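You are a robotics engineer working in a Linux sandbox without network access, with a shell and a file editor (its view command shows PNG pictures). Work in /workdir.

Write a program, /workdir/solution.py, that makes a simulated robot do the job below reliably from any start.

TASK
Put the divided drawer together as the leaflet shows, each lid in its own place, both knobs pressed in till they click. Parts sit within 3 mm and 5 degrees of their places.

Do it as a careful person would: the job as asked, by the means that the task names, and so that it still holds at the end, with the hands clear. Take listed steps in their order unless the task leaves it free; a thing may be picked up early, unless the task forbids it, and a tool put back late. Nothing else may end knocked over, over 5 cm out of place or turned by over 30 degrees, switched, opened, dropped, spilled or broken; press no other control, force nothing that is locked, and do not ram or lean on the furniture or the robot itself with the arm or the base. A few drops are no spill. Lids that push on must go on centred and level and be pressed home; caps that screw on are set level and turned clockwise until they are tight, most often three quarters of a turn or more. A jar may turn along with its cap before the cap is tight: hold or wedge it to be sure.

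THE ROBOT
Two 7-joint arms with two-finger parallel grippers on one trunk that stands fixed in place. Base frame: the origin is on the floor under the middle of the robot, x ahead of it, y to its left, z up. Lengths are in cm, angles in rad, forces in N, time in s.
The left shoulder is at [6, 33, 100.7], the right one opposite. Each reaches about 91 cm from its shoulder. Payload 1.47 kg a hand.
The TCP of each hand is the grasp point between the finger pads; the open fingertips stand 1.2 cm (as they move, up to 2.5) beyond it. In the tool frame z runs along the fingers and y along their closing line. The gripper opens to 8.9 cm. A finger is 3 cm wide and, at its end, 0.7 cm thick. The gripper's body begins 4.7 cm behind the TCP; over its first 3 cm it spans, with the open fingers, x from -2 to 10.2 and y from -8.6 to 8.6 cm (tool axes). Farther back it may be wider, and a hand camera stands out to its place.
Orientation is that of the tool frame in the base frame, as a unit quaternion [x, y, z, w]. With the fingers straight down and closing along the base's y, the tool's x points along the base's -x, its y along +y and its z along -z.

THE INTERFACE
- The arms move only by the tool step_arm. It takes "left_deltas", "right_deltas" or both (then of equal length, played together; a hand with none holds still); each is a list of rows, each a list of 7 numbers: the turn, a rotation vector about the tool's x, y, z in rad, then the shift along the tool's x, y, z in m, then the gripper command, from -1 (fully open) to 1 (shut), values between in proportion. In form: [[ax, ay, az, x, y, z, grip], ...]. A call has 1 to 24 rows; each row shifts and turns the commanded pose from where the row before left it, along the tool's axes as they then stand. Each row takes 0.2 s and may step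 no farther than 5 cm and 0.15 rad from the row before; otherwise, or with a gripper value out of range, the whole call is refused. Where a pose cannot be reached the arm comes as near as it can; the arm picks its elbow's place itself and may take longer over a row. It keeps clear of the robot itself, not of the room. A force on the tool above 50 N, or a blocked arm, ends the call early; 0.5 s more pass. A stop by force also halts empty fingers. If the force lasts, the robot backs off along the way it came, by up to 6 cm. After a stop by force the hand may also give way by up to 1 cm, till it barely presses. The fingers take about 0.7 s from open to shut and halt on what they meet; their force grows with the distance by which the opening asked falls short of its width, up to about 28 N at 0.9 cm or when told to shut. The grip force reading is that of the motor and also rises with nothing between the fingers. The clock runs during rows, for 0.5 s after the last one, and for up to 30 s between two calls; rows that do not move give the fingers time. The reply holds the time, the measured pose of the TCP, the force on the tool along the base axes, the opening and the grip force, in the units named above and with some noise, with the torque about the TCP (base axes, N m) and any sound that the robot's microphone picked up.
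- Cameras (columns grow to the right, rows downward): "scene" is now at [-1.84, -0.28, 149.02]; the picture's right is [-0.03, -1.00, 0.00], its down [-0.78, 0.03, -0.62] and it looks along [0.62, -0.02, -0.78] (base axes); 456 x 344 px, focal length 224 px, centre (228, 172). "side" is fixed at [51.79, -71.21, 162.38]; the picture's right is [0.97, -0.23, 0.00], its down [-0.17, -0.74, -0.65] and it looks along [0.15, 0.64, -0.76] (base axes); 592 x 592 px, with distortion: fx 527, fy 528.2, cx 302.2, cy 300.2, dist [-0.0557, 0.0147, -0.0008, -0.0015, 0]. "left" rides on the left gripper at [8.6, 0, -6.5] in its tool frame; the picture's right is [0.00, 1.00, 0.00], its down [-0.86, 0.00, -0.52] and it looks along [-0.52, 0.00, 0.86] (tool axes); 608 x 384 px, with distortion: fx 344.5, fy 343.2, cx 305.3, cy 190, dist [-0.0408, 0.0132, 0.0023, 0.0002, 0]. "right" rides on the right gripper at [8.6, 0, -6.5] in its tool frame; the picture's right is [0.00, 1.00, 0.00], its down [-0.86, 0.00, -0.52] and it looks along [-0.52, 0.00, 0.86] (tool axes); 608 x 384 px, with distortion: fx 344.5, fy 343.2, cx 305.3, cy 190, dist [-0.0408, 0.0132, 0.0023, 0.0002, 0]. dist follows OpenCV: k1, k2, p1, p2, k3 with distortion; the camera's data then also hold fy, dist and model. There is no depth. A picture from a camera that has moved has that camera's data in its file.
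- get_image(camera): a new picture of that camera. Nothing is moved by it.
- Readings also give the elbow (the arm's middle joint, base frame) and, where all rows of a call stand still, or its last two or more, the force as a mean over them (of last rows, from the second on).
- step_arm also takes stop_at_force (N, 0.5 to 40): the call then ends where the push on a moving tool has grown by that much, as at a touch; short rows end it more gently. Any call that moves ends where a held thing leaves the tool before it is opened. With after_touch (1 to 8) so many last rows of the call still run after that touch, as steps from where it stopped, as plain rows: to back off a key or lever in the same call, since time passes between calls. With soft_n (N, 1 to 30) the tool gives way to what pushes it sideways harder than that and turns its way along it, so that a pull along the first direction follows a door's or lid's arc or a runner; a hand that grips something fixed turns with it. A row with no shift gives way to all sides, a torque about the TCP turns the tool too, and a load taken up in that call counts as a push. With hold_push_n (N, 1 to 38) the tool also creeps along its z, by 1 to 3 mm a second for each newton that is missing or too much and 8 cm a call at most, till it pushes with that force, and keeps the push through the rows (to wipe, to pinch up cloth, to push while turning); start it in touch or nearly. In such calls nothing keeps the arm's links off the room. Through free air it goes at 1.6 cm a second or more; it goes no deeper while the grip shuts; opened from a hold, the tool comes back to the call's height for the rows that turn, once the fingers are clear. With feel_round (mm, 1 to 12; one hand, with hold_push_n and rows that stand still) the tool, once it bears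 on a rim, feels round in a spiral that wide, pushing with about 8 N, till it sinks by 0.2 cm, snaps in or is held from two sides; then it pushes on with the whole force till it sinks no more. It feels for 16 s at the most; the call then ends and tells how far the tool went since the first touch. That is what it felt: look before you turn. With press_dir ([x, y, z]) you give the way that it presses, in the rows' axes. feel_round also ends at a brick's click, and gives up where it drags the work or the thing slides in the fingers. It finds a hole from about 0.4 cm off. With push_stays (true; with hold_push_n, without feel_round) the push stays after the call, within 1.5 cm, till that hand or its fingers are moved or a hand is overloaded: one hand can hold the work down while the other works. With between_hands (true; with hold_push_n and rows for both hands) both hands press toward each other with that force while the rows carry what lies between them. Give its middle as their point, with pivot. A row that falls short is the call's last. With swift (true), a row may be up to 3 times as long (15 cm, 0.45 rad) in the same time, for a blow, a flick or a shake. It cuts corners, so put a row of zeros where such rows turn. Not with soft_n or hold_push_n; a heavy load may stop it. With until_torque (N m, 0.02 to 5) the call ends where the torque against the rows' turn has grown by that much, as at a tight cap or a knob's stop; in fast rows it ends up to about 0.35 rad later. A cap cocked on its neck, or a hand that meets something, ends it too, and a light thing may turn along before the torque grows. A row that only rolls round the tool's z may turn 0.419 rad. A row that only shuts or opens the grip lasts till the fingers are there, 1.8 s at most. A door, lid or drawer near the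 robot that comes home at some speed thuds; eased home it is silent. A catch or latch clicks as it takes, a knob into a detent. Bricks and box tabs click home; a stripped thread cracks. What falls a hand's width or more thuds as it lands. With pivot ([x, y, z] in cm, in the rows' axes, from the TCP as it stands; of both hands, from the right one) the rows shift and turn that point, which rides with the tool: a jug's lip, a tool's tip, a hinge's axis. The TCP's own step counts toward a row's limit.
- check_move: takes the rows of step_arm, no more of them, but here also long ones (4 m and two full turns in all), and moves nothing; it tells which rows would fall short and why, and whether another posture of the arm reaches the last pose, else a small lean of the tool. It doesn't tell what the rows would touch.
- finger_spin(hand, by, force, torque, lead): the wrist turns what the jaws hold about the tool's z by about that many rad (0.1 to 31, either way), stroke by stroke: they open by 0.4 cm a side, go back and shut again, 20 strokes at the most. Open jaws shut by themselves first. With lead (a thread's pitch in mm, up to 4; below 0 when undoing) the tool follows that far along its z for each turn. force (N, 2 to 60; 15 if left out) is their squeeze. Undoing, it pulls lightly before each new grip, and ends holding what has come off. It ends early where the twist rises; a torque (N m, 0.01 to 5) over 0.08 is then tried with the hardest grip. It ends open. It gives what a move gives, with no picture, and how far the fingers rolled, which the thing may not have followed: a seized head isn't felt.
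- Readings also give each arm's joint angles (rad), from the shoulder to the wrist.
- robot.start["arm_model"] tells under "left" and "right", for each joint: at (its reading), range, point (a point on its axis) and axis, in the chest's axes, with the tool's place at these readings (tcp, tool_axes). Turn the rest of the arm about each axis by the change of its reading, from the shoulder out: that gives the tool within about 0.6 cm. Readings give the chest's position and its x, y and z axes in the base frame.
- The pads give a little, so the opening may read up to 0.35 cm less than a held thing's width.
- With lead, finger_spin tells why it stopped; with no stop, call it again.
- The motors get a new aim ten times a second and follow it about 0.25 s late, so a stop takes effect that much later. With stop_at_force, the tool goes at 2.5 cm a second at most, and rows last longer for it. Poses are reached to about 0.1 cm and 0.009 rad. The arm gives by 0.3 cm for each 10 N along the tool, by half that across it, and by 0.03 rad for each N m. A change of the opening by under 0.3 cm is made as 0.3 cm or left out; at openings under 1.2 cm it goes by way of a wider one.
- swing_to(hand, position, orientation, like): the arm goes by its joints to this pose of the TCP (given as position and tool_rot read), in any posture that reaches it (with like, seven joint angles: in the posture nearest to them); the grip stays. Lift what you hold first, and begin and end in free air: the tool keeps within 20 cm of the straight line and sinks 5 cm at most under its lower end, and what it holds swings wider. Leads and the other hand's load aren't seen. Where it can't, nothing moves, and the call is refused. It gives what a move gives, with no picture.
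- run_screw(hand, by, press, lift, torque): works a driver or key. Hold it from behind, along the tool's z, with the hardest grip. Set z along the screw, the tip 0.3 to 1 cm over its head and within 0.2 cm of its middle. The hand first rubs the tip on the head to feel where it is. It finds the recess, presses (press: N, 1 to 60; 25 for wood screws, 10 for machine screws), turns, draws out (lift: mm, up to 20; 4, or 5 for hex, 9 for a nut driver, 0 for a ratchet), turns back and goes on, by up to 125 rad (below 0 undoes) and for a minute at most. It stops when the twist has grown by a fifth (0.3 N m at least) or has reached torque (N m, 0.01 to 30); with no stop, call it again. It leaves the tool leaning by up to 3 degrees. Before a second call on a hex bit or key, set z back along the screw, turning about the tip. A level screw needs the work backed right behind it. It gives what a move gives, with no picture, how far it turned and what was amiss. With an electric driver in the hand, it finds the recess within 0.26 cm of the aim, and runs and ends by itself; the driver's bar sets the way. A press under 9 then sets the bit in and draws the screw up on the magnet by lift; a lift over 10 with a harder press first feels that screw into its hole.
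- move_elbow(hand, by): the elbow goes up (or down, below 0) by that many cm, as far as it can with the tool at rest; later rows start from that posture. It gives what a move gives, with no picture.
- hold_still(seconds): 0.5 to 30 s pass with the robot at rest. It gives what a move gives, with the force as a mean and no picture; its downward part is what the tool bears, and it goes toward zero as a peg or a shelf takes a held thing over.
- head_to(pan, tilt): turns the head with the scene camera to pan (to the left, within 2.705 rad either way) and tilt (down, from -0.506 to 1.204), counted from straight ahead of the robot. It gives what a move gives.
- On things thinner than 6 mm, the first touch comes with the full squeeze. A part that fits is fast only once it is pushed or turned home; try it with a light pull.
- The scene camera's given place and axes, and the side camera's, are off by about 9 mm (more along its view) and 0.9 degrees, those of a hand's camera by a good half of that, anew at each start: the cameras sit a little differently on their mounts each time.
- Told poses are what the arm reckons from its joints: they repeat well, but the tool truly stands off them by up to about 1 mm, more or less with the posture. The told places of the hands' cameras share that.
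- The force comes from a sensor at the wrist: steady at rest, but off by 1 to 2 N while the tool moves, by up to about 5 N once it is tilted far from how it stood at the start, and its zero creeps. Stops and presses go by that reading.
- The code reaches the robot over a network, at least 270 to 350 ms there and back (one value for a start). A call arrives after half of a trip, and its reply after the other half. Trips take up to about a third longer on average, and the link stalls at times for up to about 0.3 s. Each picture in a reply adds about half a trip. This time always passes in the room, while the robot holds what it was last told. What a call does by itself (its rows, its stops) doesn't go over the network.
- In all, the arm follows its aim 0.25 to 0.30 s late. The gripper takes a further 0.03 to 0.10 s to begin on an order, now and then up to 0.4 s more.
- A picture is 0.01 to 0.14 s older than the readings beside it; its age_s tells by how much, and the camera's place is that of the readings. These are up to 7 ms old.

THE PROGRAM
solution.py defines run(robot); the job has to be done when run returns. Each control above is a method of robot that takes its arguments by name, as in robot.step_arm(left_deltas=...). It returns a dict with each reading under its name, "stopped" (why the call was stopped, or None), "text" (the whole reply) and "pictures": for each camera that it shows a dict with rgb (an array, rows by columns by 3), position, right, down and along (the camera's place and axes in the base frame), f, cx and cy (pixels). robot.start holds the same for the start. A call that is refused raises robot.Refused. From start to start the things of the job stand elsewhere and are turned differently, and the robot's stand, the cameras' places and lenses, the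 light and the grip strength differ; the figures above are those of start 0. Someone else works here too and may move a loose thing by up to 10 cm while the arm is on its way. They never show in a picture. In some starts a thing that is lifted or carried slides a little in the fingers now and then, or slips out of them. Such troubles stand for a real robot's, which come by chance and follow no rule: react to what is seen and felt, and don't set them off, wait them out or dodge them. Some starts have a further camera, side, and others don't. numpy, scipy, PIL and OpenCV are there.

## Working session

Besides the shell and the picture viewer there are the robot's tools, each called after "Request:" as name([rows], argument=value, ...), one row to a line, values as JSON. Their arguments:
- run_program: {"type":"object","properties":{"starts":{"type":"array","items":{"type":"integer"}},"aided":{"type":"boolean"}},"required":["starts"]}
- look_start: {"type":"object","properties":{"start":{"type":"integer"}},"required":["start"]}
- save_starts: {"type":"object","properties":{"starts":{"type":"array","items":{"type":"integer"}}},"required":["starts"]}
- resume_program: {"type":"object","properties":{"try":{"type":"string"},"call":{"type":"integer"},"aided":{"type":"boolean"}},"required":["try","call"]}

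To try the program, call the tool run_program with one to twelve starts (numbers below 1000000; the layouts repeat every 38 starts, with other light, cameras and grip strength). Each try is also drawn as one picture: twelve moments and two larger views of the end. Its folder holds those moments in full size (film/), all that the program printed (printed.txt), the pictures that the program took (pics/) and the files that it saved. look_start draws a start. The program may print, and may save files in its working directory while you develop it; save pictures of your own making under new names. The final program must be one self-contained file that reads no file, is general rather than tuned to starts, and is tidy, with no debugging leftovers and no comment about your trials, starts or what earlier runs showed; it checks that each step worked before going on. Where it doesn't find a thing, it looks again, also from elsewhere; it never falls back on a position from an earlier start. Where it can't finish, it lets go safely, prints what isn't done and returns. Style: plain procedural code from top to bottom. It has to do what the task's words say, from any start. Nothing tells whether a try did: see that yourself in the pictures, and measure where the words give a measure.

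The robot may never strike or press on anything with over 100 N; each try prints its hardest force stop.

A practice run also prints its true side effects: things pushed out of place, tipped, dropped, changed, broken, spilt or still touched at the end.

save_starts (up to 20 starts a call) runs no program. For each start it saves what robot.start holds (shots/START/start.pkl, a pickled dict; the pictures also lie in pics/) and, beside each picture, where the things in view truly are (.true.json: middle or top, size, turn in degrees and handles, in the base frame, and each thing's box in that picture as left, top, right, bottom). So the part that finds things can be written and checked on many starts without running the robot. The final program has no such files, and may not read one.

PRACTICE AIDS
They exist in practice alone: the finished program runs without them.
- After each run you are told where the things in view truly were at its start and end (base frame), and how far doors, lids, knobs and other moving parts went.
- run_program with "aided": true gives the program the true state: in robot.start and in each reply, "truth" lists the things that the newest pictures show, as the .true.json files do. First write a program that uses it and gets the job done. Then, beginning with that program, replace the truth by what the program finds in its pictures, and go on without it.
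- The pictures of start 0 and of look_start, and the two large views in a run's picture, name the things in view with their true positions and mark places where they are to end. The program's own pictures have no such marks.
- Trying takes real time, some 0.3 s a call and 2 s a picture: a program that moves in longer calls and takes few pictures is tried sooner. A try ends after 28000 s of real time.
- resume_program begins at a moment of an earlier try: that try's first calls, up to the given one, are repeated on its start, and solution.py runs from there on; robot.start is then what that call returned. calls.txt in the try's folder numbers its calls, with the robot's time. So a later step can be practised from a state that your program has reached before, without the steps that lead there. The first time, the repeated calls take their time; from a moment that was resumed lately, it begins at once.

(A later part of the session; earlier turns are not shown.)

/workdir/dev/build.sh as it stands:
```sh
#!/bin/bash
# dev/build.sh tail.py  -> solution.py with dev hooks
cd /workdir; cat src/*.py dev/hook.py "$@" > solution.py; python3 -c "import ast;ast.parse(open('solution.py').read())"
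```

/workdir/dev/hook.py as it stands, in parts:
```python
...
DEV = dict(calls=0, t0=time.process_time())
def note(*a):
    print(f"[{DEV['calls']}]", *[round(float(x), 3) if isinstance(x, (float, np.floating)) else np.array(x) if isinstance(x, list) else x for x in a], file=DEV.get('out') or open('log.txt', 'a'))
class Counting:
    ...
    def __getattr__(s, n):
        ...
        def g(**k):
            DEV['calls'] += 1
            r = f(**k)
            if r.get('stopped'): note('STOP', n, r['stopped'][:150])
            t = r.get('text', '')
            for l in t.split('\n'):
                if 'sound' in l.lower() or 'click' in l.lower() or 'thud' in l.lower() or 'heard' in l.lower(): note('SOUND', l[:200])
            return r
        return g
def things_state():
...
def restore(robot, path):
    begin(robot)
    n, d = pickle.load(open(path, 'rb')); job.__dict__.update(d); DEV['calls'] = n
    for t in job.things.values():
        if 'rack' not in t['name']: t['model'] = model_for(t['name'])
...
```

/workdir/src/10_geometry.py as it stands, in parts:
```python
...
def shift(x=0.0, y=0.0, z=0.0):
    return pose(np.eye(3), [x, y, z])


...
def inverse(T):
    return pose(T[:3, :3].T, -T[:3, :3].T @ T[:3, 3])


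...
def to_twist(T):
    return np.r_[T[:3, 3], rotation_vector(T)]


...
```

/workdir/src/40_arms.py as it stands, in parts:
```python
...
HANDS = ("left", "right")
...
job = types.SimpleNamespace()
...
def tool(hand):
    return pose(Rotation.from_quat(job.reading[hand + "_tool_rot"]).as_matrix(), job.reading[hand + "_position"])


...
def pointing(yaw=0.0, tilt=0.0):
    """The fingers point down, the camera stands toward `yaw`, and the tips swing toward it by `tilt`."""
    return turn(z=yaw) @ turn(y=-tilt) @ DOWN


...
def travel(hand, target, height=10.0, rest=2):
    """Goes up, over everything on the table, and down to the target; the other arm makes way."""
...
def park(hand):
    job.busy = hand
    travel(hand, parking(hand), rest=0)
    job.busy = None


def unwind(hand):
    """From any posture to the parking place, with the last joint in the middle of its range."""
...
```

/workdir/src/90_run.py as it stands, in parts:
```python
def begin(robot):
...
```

View /workdir/v/a.png

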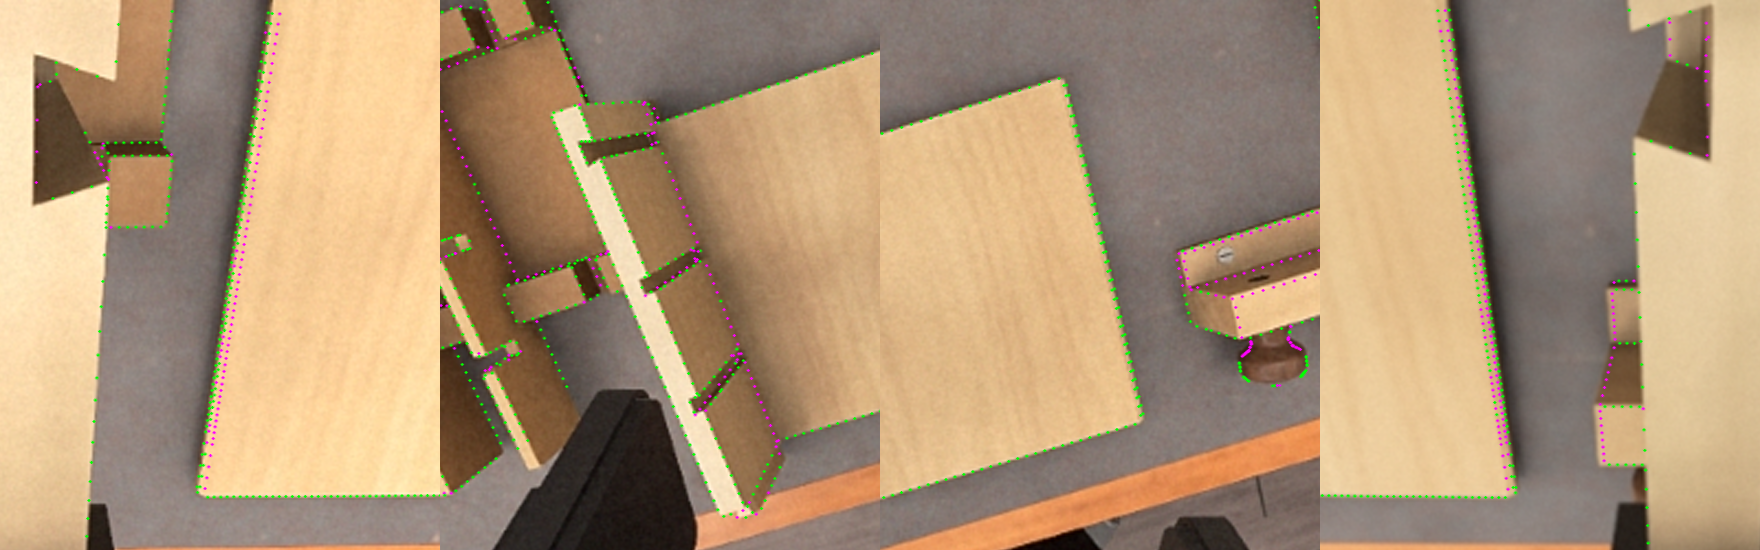

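```bash
cd /workdir; cat > dev/r5.py <<'EOF'
def run(robot):
    restore(Counting(robot), '/workdir/runs/015_start20/ck_s7.pkl')
    h='right'; job.grips[h]=1.0
    print(job.reading['text'])
    T=shift(38.1,13.3,84.6+0)@pointing(0)
    T=shift(38.1,13.3,tool(h)[2,3])@pointing(0)
    tws=to_twist(inverse(tool(h))@T)
    r=job.robot.check_move(right_deltas=[[*map(float,tws[3:]),*map(float,tws[:3]/100),1.0]])
    print(r['text'])
EOF
dev/build.sh dev/r5.py; tail -5 runs/015_start20/calls.txt
```

```text
345 758.2 s step_arm
346 758.6 s get_image
347 761.2 s step_arm
348 762.4 s step_arm
349 763.5 s step_arm
```

Request:
resume_program(try="015_start20", call=347)

```text
start 20: the program ran to its end; ended at 762 s after 1 calls; force stops 0; side effects: drawer short3 is still touched; picture: runs/016_start20/film.png
truly, at the start (base frame, cm): drawer bottom middle [41.6, 9.8, 74.5], turned 96.0 degrees; left drawer side middle [47.7, 28.5, 78.1], turned -90.0 degrees; right drawer side middle [50.7, -16.5, 78.1], turned -90.0 degrees; drawer back middle [47.0, 42.0, 77.6], turned 0.0 degrees; oak drawer front middle [47.0, 47.0, 78.1], turned 0.0 degrees; long divider middle [47.0, 37.5, 76.6], turned 0.0 degrees; long divider middle [47.0, 33.0, 76.6], turned 0.0 degrees; short divider middle [50.0, -21.0, 76.6], turned 0.0 degrees; short divider middle [50.0, -25.5, 76.6], turned 0.0 degrees; short divider middle [50.0, -30.0, 76.6], turned 0.0 degrees; short divider middle [50.0, -34.5, 76.6], turned 0.0 degrees; walnut lid middle [35.8, -38.1, 75.3], turned 59.0 degrees; maple lid middle [58.4, -44.8, 75.3], turned -165.0 degrees; cherry lid middle [56.1, -8.4, 75.3], turned 150.0 degrees; walnut knob middle [33.1, -7.9, 76.9], turned -90.0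 degrees; walnut knob middle [33.1, -13.1, 76.9], turned -90.0 degrees
truly, at the end (base frame, cm): drawer bottom middle [38.7, 10.8, 74.5], turned 89.0 degrees; left drawer side middle [39.2, 24.0, 77.5], turned -90.0 degrees; right drawer side middle [38.7, -2.5, 77.5], turned -91.0 degrees; drawer back middle [46.3, 10.7, 78.0], turned -91.0 degrees; oak drawer front middle [29.7, 10.8, 77.5], turned -91.0 degrees; long divider middle [40.8, 10.7, 77.0], turned -91.0 degrees; long divider middle [35.6, 10.8, 77.0], turned -91.0 degrees; short divider middle [38.0, 3.0, 77.0], turned -1.0 degrees; short divider middle [38.1, 8.1, 77.0], turned -1.0 degrees; short divider middle [36.1, 12.6, 84.5], turned -1.0 degrees; short divider middle [50.0, -34.5, 76.6], turned 0.0 degrees; walnut lid middle [35.8, -38.1, 75.3], turned 59.0 degrees; maple lid middle [58.4, -44.8, 75.3], turned -165.0 degrees; cherry lid middle [35.5, -20.9, 75.3], turned 90.0 degrees; walnut knob middle [33.1, -7.9, 76.9], turned -90.0 degrees; walnut knob middle [33.1, -13.1, 76.9], turned -90.0 degrees
time_s: 761.2
left_position: [31.93, 42.8, 106.05]
left_tool_rot: [1.0, 0.003, 0.002, -0.001]
left_ft_force: [-0.3, -0.1, -0.6]
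left_wrist_torque: [0.0, -0.05, 0.01]
left_gripper_width: 8.85
left_grasp_force: 0.0
left_joint angles: [1.695, 0.991, -2.503, 2.33, 0.529, 1.679, -0.991]
left_elbow: [6.38, 10.62, 120.3]
right_position: [36.06, 12.53, 85.78]
right_tool_rot: [1.0, -0.007, 0.0, -0.002]
right_ft_force: [-0.7, -0.7, 0.1]
right_wrist_torque: [0.11, -0.13, 0.01]
right_gripper_width: 0.59
right_grasp_force: 26.9
right_joint angles: [3.058, -1.216, -1.583, 1.791, -1.227, 1.48, 1.705]
right_elbow: [33.8, -30.1, 110.8]
right hand out of reach, approached as far as the arm can: row 4 (row 4: joint 1 at its end (1 is at the shoulder); short by 2.2 cm and 0.0 rad)
right joints allow a turn about the tool's z of: [1.222, -4.712]
chest position: [-0.01, 0.0, 100.7]
chest axes: [[1.0, 0.0, 0.0], [0.0, 1.0, 0.0001], [0.0, -0.0001, 1.0]]
head pan, tilt: [0.0, 0.749]
right hand would fall short: row 1 (row 1: joint 1 at its end (1 is at the shoulder); short by 2.1 cm and 0.017 rad; another posture of the arm reaches the last pose)
```

```bash
cd /workdir; python3 - <<'EOF'
p='dev/hook.py'; s=open(p).read()
s=s.replace('''            t = r.get('text', '')
''','''            t = r.get('text', '')
            for h in HANDS:
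                if (h + '_deltas' in k or k.get('hand') == h) and h + '_elbow' in r:
                    print(DEV['calls'], n, h, np.round(r[h + '_position']), np.round(r[h + '_joint angles'], 2), np.round(r[h + '_elbow']), file=open('joints.txt', 'a'))
''')
s=s.replace("if 'sound' in l.lower()","if 'out of reach' in l or 'sound' in l.lower()")
open(p,'w').write(s)
EOF
cat > dev/r5.py <<'EOF'
def run(robot):
    begin(Counting(robot))
    for h in HANDS:
        s = 1 if h == 'left' else -1
        unwind(h)
        for mode in (0, 1):
            for k in range(2):
                for T in (shift(47, s * 30, 82) @ pointing(0), shift(38, -s * 8, 84) @ pointing(0), shift(47, s * 38, 82) @ pointing(0), shift(46, -s * 5, 86) @ pointing(-90 * s), shift(30, s * 10, 86) @ pointing(90 * s)):
                    try: travel(h, shift(z=8) @ T)
                    except Setback as e: note(e)
                    if mode: job.reading = job.robot.move_elbow(hand=h, by=20)
                park(h)
                if mode: job.reading = job.robot.move_elbow(hand=h, by=20)
            unwind(h)
EOF
dev/build.sh dev/r5.py
```

```text
(no output)
```

Request:
run_program(starts=[20])

```text
start 20: the program ran to its end; ended at 274 s after 100 calls; force stops 0; side effects: none; picture: runs/017_start20/film.png
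truly, at the start (base frame, cm): drawer bottom middle [41.6, 9.8, 74.5], turned 96.0 degrees; left drawer side middle [47.7, 28.5, 78.1], turned -90.0 degrees; right drawer side middle [50.7, -16.5, 78.1], turned -90.0 degrees; drawer back middle [47.0, 42.0, 77.6], turned 0.0 degrees; oak drawer front middle [47.0, 47.0, 78.1], turned 0.0 degrees; long divider middle [47.0, 37.5, 76.6], turned 0.0 degrees; long divider middle [47.0, 33.0, 76.6], turned 0.0 degrees; short divider middle [50.0, -21.0, 76.6], turned 0.0 degrees; short divider middle [50.0, -25.5, 76.6], turned 0.0 degrees; short divider middle [50.0, -30.0, 76.6], turned 0.0 degrees; short divider middle [50.0, -34.5, 76.6], turned 0.0 degrees; walnut lid middle [35.8, -38.1, 75.3], turned 59.0 degrees; maple lid middle [58.4, -44.8, 75.3], turned -165.0 degrees; cherry lid middle [56.1, -8.4, 75.3], turned 150.0 degrees; walnut knob middle [33.1, -7.9, 76.9], turned -90.0 degrees; walnut knob middle [33.1, -13.1, 76.9], turned -90.0 degrees
truly, at the end (base frame, cm): drawer bottom middle [41.6, 9.8, 74.5], turned 96.0 degrees; left drawer side middle [47.7, 28.5, 78.1], turned -90.0 degrees; right drawer side middle [50.7, -16.5, 78.1], turned -90.0 degrees; drawer back middle [47.0, 42.0, 77.6], turned 0.0 degrees; oak drawer front middle [47.0, 47.0, 78.1], turned 0.0 degrees; long divider middle [47.0, 37.5, 76.6], turned 0.0 degrees; long divider middle [47.0, 33.0, 76.6], turned 0.0 degrees; short divider middle [50.0, -21.0, 76.6], turned 0.0 degrees; short divider middle [50.0, -25.5, 76.6], turned 0.0 degrees; short divider middle [50.0, -30.0, 76.6], turned 0.0 degrees; short divider middle [50.0, -34.5, 76.6], turned 0.0 degrees; walnut lid middle [35.8, -38.1, 75.3], turned 59.0 degrees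; maple lid middle [58.4, -44.8, 75.3], turned -165.0 degrees; cherry lid middle [56.1, -8.4, 75.3], turned 150.0 degrees; walnut knob middle [33.1, -7.9, 76.9], turned -90.0 degrees; walnut knob middle [33.1, -13.1, 76.9], turned -90.0 degrees
```

```bash
cd /workdir; sed 's/  */ /g; s/\[ /[/g; s/step_arm/s/; s/move_elbow/E/' runs/017_start20/joints.txt; cat runs/017_start20/log.txt | cut -c1-200
```

```text
1 s left [44. 15. 106.] [0.85 -0.23 -0.37 2. -0.08 1.36 -2.63] [6. 36. 130.]
2 swing_to left [32. 43. 106.] [-0.24 -0.7 -0.08 2.37 -0.05 1.46 -0.3 ] [-8. 30. 126.]
3 s left [47. 30. 90.] [-0.11 -0.11 0.18 2.37 0.02 0.88 0.05] [8. 32. 130.]
4 s left [39. -2. 92.] [0.26 0.13 0.57 2.06 -0.08 0.98 0.87] [13. 28. 129.]
5 s left [39. -2. 92.] [0.26 0.13 0.57 2.06 -0.08 0.98 0.87] [13. 28. 129.]
6 s left [39. -2. 92.] [0.26 0.13 0.57 2.06 -0.08 0.98 0.87] [13. 28. 129.]
7 s left [47. 38. 90.] [-0.16 -0.1 0.04 2.36 0. 0.89 -0.13] [8. 33. 130.]
8 s left [46. -5. 94.] [0.3 0.34 0.53 1.74 -0.19 1.12 -0.68] [18. 26. 127.]
9 s left [31. 9. 94.] [0.22 -0.44 0.51 2.5 0.24 1.04 1.89] [-3. 32. 129.]
10 s left [30. 10. 94.] [0.19 -0.52 0.53 2.54 0.28 1.07 2.09] [-5. 32. 128.]
11 s left [32. 43. 106.] [0.32 -0.8 -0.46 2.36 -0.32 1.53 0.01] [-10. 41. 124.]
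12 s left [47. 30. 90.] [0.57 -0.12 -0.49 2.37 -0.07 0.89 0.13] [8. 35. 130.]
13 s left [39. -2. 92.] [0.86 0.11 -0.05 2.06 0.01 0.97 0.81] [12. 27. 129.]
14 s left [39. -2. 92.] [0.86 0.11 -0.05 2.06 0.01 0.97 0.81] [12. 27. 129.]
15 s left [39. -2. 92.] [0.86 0.11 -0.05 2.06 0.01 0.97 0.81] [12. 27. 129.]
16 s left [47. 38. 90.] [0.48 -0.13 -0.6 2.36 -0.09 0.89 -0.05] [8. 35. 130.]
17 s left [46. -5. 94.] [0.92 0.31 -0.19 1.74 0.06 1.1 -0.85] [15. 23. 127.]
18 s left [31. 9. 94.] [0.89 -0.38 -0.12 2.51 -0.05 1.01 2.14] [3. 38. 130.]
19 s left [30. 10. 94.] [0.87 -0.45 -0.1 2.56 -0.05 1.03 2.38] [1. 39. 129.]
20 s left [32. 43. 106.] [0.93 -1.12 -0.7 2.3 -0.63 1.8 0.42] [-6. 55. 117.]
21 s left [32. 43. 106.] [0.93 -1.12 -0.7 2.3 -0.63 1.8 0.43] [-6. 55. 117.]
22 swing_to left [32. 43. 106.] [-0.26 -0.69 -0.07 2.37 -0.05 1.46 -0.31] [-8. 30. 127.]
23 s left [47. 30. 90.] [-0.13 -0.11 0.2 2.36 0.03 0.89 0.05] [8. 32. 130.]
24 E left [47. 30. 90.] [-0.13 -0.11 0.2 2.36 0.03 0.89 0.05] [8. 32. 130.]
25 s left [39. -2. 92.] [0.24 0.12 0.59 2.07 -0.09 0.97 0.88] [13. 28. 129.]
26 s left [39. -2. 92.] [0.24 0.12 0.59 2.07 -0.09 0.97 0.88] [13. 28. 129.]
27 s left [39. -2. 92.] [0.24 0.12 0.59 2.07 -0.09 0.97 0.88] [13. 28. 129.]
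28 E left [39. -2. 92.] [0.24 0.12 0.59 2.07 -0.09 0.97 0.88] [13. 28. 129.]
29 s left [47. 38. 90.] [-0.18 -0.1 0.05 2.36 0. 0.89 -0.12] [8. 33. 130.]
30 E left [47. 38. 90.] [-0.18 -0.1 0.05 2.36 0. 0.89 -0.12] [8. 33. 130.]
31 s left [46. -5. 94.] [0.34 0.32 0.48 1.75 -0.16 1.1 -0.7 ] [18. 26. 127.]
32 E left [46. -5. 94.] [0.34 0.32 0.48 1.76 -0.16 1.1 -0.7 ] [18. 26. 127.]
33 s left [31. 9. 94.] [0.21 -0.44 0.51 2.48 0.24 1.06 1.89] [-3. 32. 129.]
34 s left [30. 10. 94.] [0.18 -0.51 0.53 2.53 0.28 1.08 2.09] [-5. 32. 128.]
35 E left [30. 10. 94.] [0.36 -0.48 0.37 2.54 0.19 1.06 2.17] [-3. 34. 129.]
36 s left [32. 43. 106.] [0.48 -0.87 -0.54 2.35 -0.4 1.58 0.11] [-10. 44. 123.]
37 E left [32. 43. 106.] [-0.25 -0.7 -0.08 2.37 -0.05 1.47 -0.3 ] [-9. 30. 126.]
38 s left [47. 30. 90.] [-0.11 -0.11 0.18 2.36 0.03 0.89 0.05] [8. 32. 130.]
39 E left [47. 30. 90.] [-0.11 -0.11 0.18 2.36 0.03 0.89 0.05] [8. 32. 130.]
40 s left [39. -2. 92.] [0.26 0.12 0.58 2.06 -0.09 0.98 0.88] [13. 28. 129.]
41 s left [39. -2. 92.] [0.26 0.12 0.58 2.06 -0.09 0.98 0.88] [13. 28. 129.]
42 s left [39. -2. 92.] [0.26 0.12 0.58 2.06 -0.09 0.98 0.88] [13. 28. 129.]
43 E left [39. -2. 92.] [0.26 0.12 0.58 2.06 -0.09 0.98 0.88] [13. 28. 129.]
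44 s left [47. 38. 90.] [-0.16 -0.09 0.04 2.36 0. 0.88 -0.13] [9. 33. 130.]
45 E left [47. 38. 90.] [-0.16 -0.09 0.04 2.36 0. 0.88 -0.13] [9. 33. 130.]
46 s left [46. -5. 94.] [0.3 0.33 0.52 1.74 -0.18 1.11 -0.68] [18. 26. 127.]
47 E left [46. -5. 94.] [0.3 0.33 0.52 1.74 -0.18 1.11 -0.68] [18. 26. 127.]
48 s left [31. 9. 94.] [0.22 -0.44 0.5 2.49 0.24 1.05 1.89] [-2. 32. 129.]
49 s left [30. 10. 94.] [0.19 -0.52 0.52 2.54 0.29 1.07 2.09] [-5. 33. 128.]
50 E left [30. 10. 94.] [0.34 -0.48 0.39 2.54 0.21 1.06 2.15] [-4. 34. 129.]
51 s left [32. 43. 106.] [0.49 -0.86 -0.54 2.34 -0.4 1.59 0.11] [-10. 45. 123.]
52 E left [32. 43. 106.] [0.12 -0.74 -0.33 2.36 -0.22 1.5 -0.1 ] [-10. 37. 126.]
53 s left [32. 43. 106.] [0.13 -0.74 -0.33 2.36 -0.22 1.5 -0.1 ] [-10. 37. 126.]
54 swing_to left [32. 43. 106.] [-0.26 -0.7 -0.07 2.37 -0.05 1.46 -0.31] [-8. 30. 127.]
55 s right [36. -14. 108.] [1.02 -0.45 -0.36 2.11 -0.16 1.46 -2.44] [3. -41. 129.]
56 swing_to right [32. -43. 106.] [-0.25 -0.7 -0.08 2.37 -0.05 1.47 -0.31] [-8. -30. 127.]
57 s right [47. -30. 90.] [-0.12 -0.11 0.19 2.37 0.02 0.88 0.06] [8. -32. 130.]
58 s right [38. 8. 92.] [0.35 0.25 0.6 1.91 -0.17 1.03 1.03] [16. -26. 128.]
59 s right [47. -38. 90.] [-0.17 -0.09 0.04 2.36 0.01 0.88 -0.13] [8. -33. 130.]
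60 s right [46. 5. 94.] [0.29 0.34 0.54 1.74 -0.19 1.12 -0.68] [19. -26. 127.]
61 s right [31. -9. 94.] [0.2 -0.44 0.52 2.5 0.25 1.05 1.88] [-3. -32. 129.]
62 s right [30. -10. 94.] [0.18 -0.52 0.54 2.54 0.3 1.07 2.07] [-5. -32. 128.]
63 s right [32. -43. 106.] [0.33 -0.8 -0.45 2.35 -0.32 1.54 0.01] [-10. -41. 125.]
64 s right [47. -30. 90.] [0.54 -0.12 -0.46 2.37 -0.07 0.88 0.13] [8. -34. 130.]
65 s right [38. 8. 92.] [0.96 0.21 -0.06 1.92 0.01 1.01 0.9 ] [13. -24. 128.]
66 s right [47. -38. 90.] [0.43 -0.11 -0.55 2.35 -0.07 0.89 -0.06] [8. -35. 130.]
67 s right [46. 5. 94.] [0.9 0.3 -0.16 1.74 0.06 1.1 -0.85] [15. -23. 127.]
68 s right [31. -9. 94.] [0.86 -0.38 -0.09 2.5 -0.04 1.02 2.12] [2. -38. 130.]
69 s right [30. -10. 94.] [0.85 -0.44 -0.08 2.54 -0.04 1.04 2.36] [1. -39. 129.]
70 s right [32. -43. 106.] [0.91 -1.12 -0.7 2.31 -0.63 1.78 0.4 ] [-6. -55. 117.]
71 s right [32. -43. 106.] [0.91 -1.12 -0.7 2.31 -0.63 1.79 0.4 ] [-6. -55. 117.]
72 swing_to right [32. -43. 106.] [-0.26 -0.69 -0.07 2.37 -0.05 1.47 -0.31] [-8. -30. 127.]
73 s right [47. -30. 90.] [-0.13 -0.11 0.2 2.36 0.03 0.89 0.06] [8. -32. 130.]
74 E right [47. -30. 90.] [-0.13 -0.11 0.2 2.36 0.03 0.89 0.06] [8. -32. 130.]
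75 s right [38. 8. 92.] [0.35 0.25 0.61 1.92 -0.17 1.02 1.03] [16. -26. 128.]
76 E right [38. 8. 92.] [0.35 0.25 0.61 1.92 -0.17 1.02 1.03] [16. -26. 128.]
77 s right [47. -38. 90.] [-0.17 -0.1 0.05 2.36 0. 0.88 -0.12] [8. -33. 130.]
78 E right [47. -38. 90.] [-0.17 -0.1 0.05 2.36 0. 0.88 -0.12] [8. -33. 130.]
79 s right [46. 5. 94.] [0.29 0.34 0.53 1.74 -0.18 1.12 -0.68] [19. -26. 127.]
80 E right [46. 5. 94.] [0.29 0.34 0.53 1.74 -0.18 1.12 -0.68] [19. -26. 127.]
81 s right [31. -9. 94.] [0.21 -0.44 0.51 2.49 0.25 1.05 1.87] [-3. -32. 129.]
82 s right [30. -10. 94.] [0.18 -0.52 0.53 2.54 0.3 1.08 2.08] [-5. -32. 128.]
83 E right [30. -10. 94.] [0.36 -0.48 0.37 2.55 0.2 1.05 2.16] [-3. -34. 129.]
84 s right [32. -43. 106.] [0.48 -0.86 -0.54 2.35 -0.4 1.58 0.1 ] [-10. -44. 123.]
85 E right [32. -43. 106.] [0.05 -0.73 -0.28 2.36 -0.19 1.49 -0.15] [-10. -35. 126.]
86 s right [47. -30. 90.] [0.22 -0.11 -0.14 2.36 -0.02 0.89 0.09] [8. -33. 130.]
87 E right [47. -30. 90.] [0.22 -0.11 -0.14 2.36 -0.02 0.89 0.09] [8. -33. 130.]
88 s right [38. 8. 92.] [0.62 0.22 0.3 1.92 -0.09 1.01 0.97] [14. -25. 128.]
89 E right [38. 8. 92.] [0.62 0.22 0.3 1.92 -0.09 1.01 0.97] [14. -25. 128.]
90 s right [47. -38. 90.] [0.1 -0.1 -0.22 2.36 -0.03 0.88 -0.1 ] [8. -34. 130.]
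91 E right [47. -38. 90.] [0.1 -0.1 -0.22 2.36 -0.03 0.88 -0.1 ] [8. -34. 130.]
92 s right [46. 5. 94.] [0.61 0.3 0.17 1.74 -0.05 1.11 -0.78] [17. -25. 127.]
93 E right [46. 5. 94.] [0.61 0.3 0.17 1.74 -0.05 1.11 -0.78] [17. -25. 127.]
94 s right [31. -9. 94.] [0.52 -0.39 0.23 2.5 0.1 1.03 2. ] [-0. -35. 130.]
95 s right [30. -10. 94.] [0.51 -0.46 0.23 2.55 0.12 1.04 2.23] [-2. -36. 129.]
96 E right [30. -10. 94.] [0.51 -0.46 0.23 2.55 0.12 1.04 2.23] [-2. -36. 129.]
97 s right [32. -43. 106.] [0.62 -0.93 -0.6 2.33 -0.48 1.64 0.2 ] [-9. -48. 122.]
98 E right [32. -43. 106.] [-0.04 -0.71 -0.22 2.37 -0.15 1.48 -0.19] [-9. -34. 126.]
99 s right [32. -43. 106.] [-0.04 -0.72 -0.22 2.37 -0.15 1.48 -0.19] [-9. -33. 126.]
100 swing_to right [32. -43. 106.] [-0.26 -0.69 -0.07 2.37 -0.05 1.47 -0.3 ] [-8. -30. 127.]
[4] SOUND left hand out of reach, approached as far as the arm can: row 11 (row 11: the arm would meet the other arm; short by 2.4 cm and 0.0 rad)
[5] SOUND left hand out of reach, approached as far as the arm can: row 1 (row 1: the arm would meet the other arm; short by 2.9 cm and 0.0 rad)
[6] SOUND left hand out of reach, approached as far as the arm can: row 1 (row 1: the arm would meet the other arm; short by 2.9 cm and 0.0 rad)
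[6] the left arm does not get there
[13] SOUND left hand out of reach, approached as far as the arm can: row 11 (row 11: the arm would meet the other arm; short by 2.6 cm and 0.0 rad)
[14] SOUND left hand out of reach, approached as far as the arm can: row 1 (row 1: the arm would meet the other arm; short by 2.9 cm and 0.0 rad)
[15] SOUND left hand out of reach, approached as far as the arm can: row 1 (row 1: the arm would meet the other arm; short by 2.9 cm and 0.0 rad)
[15] the left arm does not get there
[24] SOUND left hand out of reach, approached as far as the arm can: row 1
[25] SOUND left hand out of reach, approached as far as the arm can: row 11 (row 11: the arm would meet the other arm; short by 2.4 cm and 0.0 rad)
[26] SOUND left hand out of reach, approached as far as the arm can: row 1 (row 1: the arm would meet the other arm; short by 2.9 cm and 0.0 rad)
[27] SOUND left hand out of reach, approached as far as the arm can: row 1 (row 1: the arm would meet the other arm; short by 2.9 cm and 0.0 rad)
[27] the left arm does not get there
[28] SOUND left hand out of reach, approached as far as the arm can: row 1
[30] SOUND left hand out of reach, approached as far as the arm can: row 1
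[32] SOUND left hand out of reach, approached as far as the arm can: row 1
[35] SOUND left hand out of reach, approached as far as the arm can: row 1
[37] SOUND left hand out of reach, approached as far as the arm can: row 1
[39] SOUND left hand out of reach, approached as far as the arm can: row 1
[40] SOUND left hand out of reach, approached as far as the arm can: row 11 (row 11: the arm would meet the other arm; short by 2.6 cm and 0.0 rad)
[41] SOUND left hand out of reach, approached as far as the arm can: row 1 (row 1: the arm would meet the other arm; short by 2.9 cm and 0.0 rad)
[42] SOUND left hand out of reach, approached as far as the arm can: row 1 (row 1: the arm would meet the other arm; short by 2.9 cm and 0.0 rad)
[42] the left arm does not get there
[43] SOUND left hand out of reach, approached as far as the arm can: row 1
[45] SOUND left hand out of reach, approached as far as the arm can: row 1
[47] SOUND left hand out of reach, approached as far as the arm can: row 1
[50] SOUND left hand out of reach, approached as far as the arm can: row 1
[52] SOUND left hand out of reach, approached as far as the arm can: row 1
[74] SOUND right hand out of reach, approached as far as the arm can: row 1
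[76] SOUND right hand out of reach, approached as far as the arm can: row 1
[78] SOUND right hand out of reach, approached as far as the arm can: row 1
[80] SOUND right hand out of reach, approached as far as the arm can: row 1
[83] SOUND right hand out of reach, approached as far as the arm can: row 1
[85] SOUND right hand out of reach, approached as far as the arm can: row 1
[87] SOUND right hand out of reach, approached as far as the arm can: row 1
[89] SOUND right hand out of reach, approached as far as the arm can: row 1
[91] SOUND right hand out of reach, approached as far as the arm can: row 1
[93] SOUND right hand out of reach, approached as far as the arm can: row 1
[96] SOUND right hand out of reach, approached as far as the arm can: row 1
[98] SOUND right hand out of reach, approached as far as the arm can: row 1
```

```bash
cd /workdir; ls; ls src dev runs; wc -l src/*.py
```

```text
dev
pics
runs
shots
solution.py
src
start0
v
dev:
base.py
build.sh
cam.py
hook.py
kin.py
l.sh
leaf.pkl
mont.py
mount20.pkl
off.py
pk.py
r1.py
r2.py
r3.py
r4.py
r5.py
rect.py
t1.py
t2.py
t3.py
t4.py
t5.py
t6.py
t7.py
t8.py
truth.py
vis.py
x1.py
x2.py
x3.py
x4.py

runs:
003_start20
004_start20
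005_start20
006_start20
007_start20
008_start12
008_start16
009_start12
010_start12
011_start16
011_start20
012_start20
013_start20
014_start20
015_start20
016_start20
017_start20

src:
10_geometry.py
20_models.py
30_vision.py
40_arms.py
50_survey.py
60_handling.py
70_assembly.py
90_run.py
  139 src/10_geometry.py
  160 src/20_models.py
  299 src/30_vision.py
  256 src/40_arms.py
  214 src/50_survey.py
  276 src/60_handling.py
  193 src/70_assembly.py
    9 src/90_run.py
 1546 total
```

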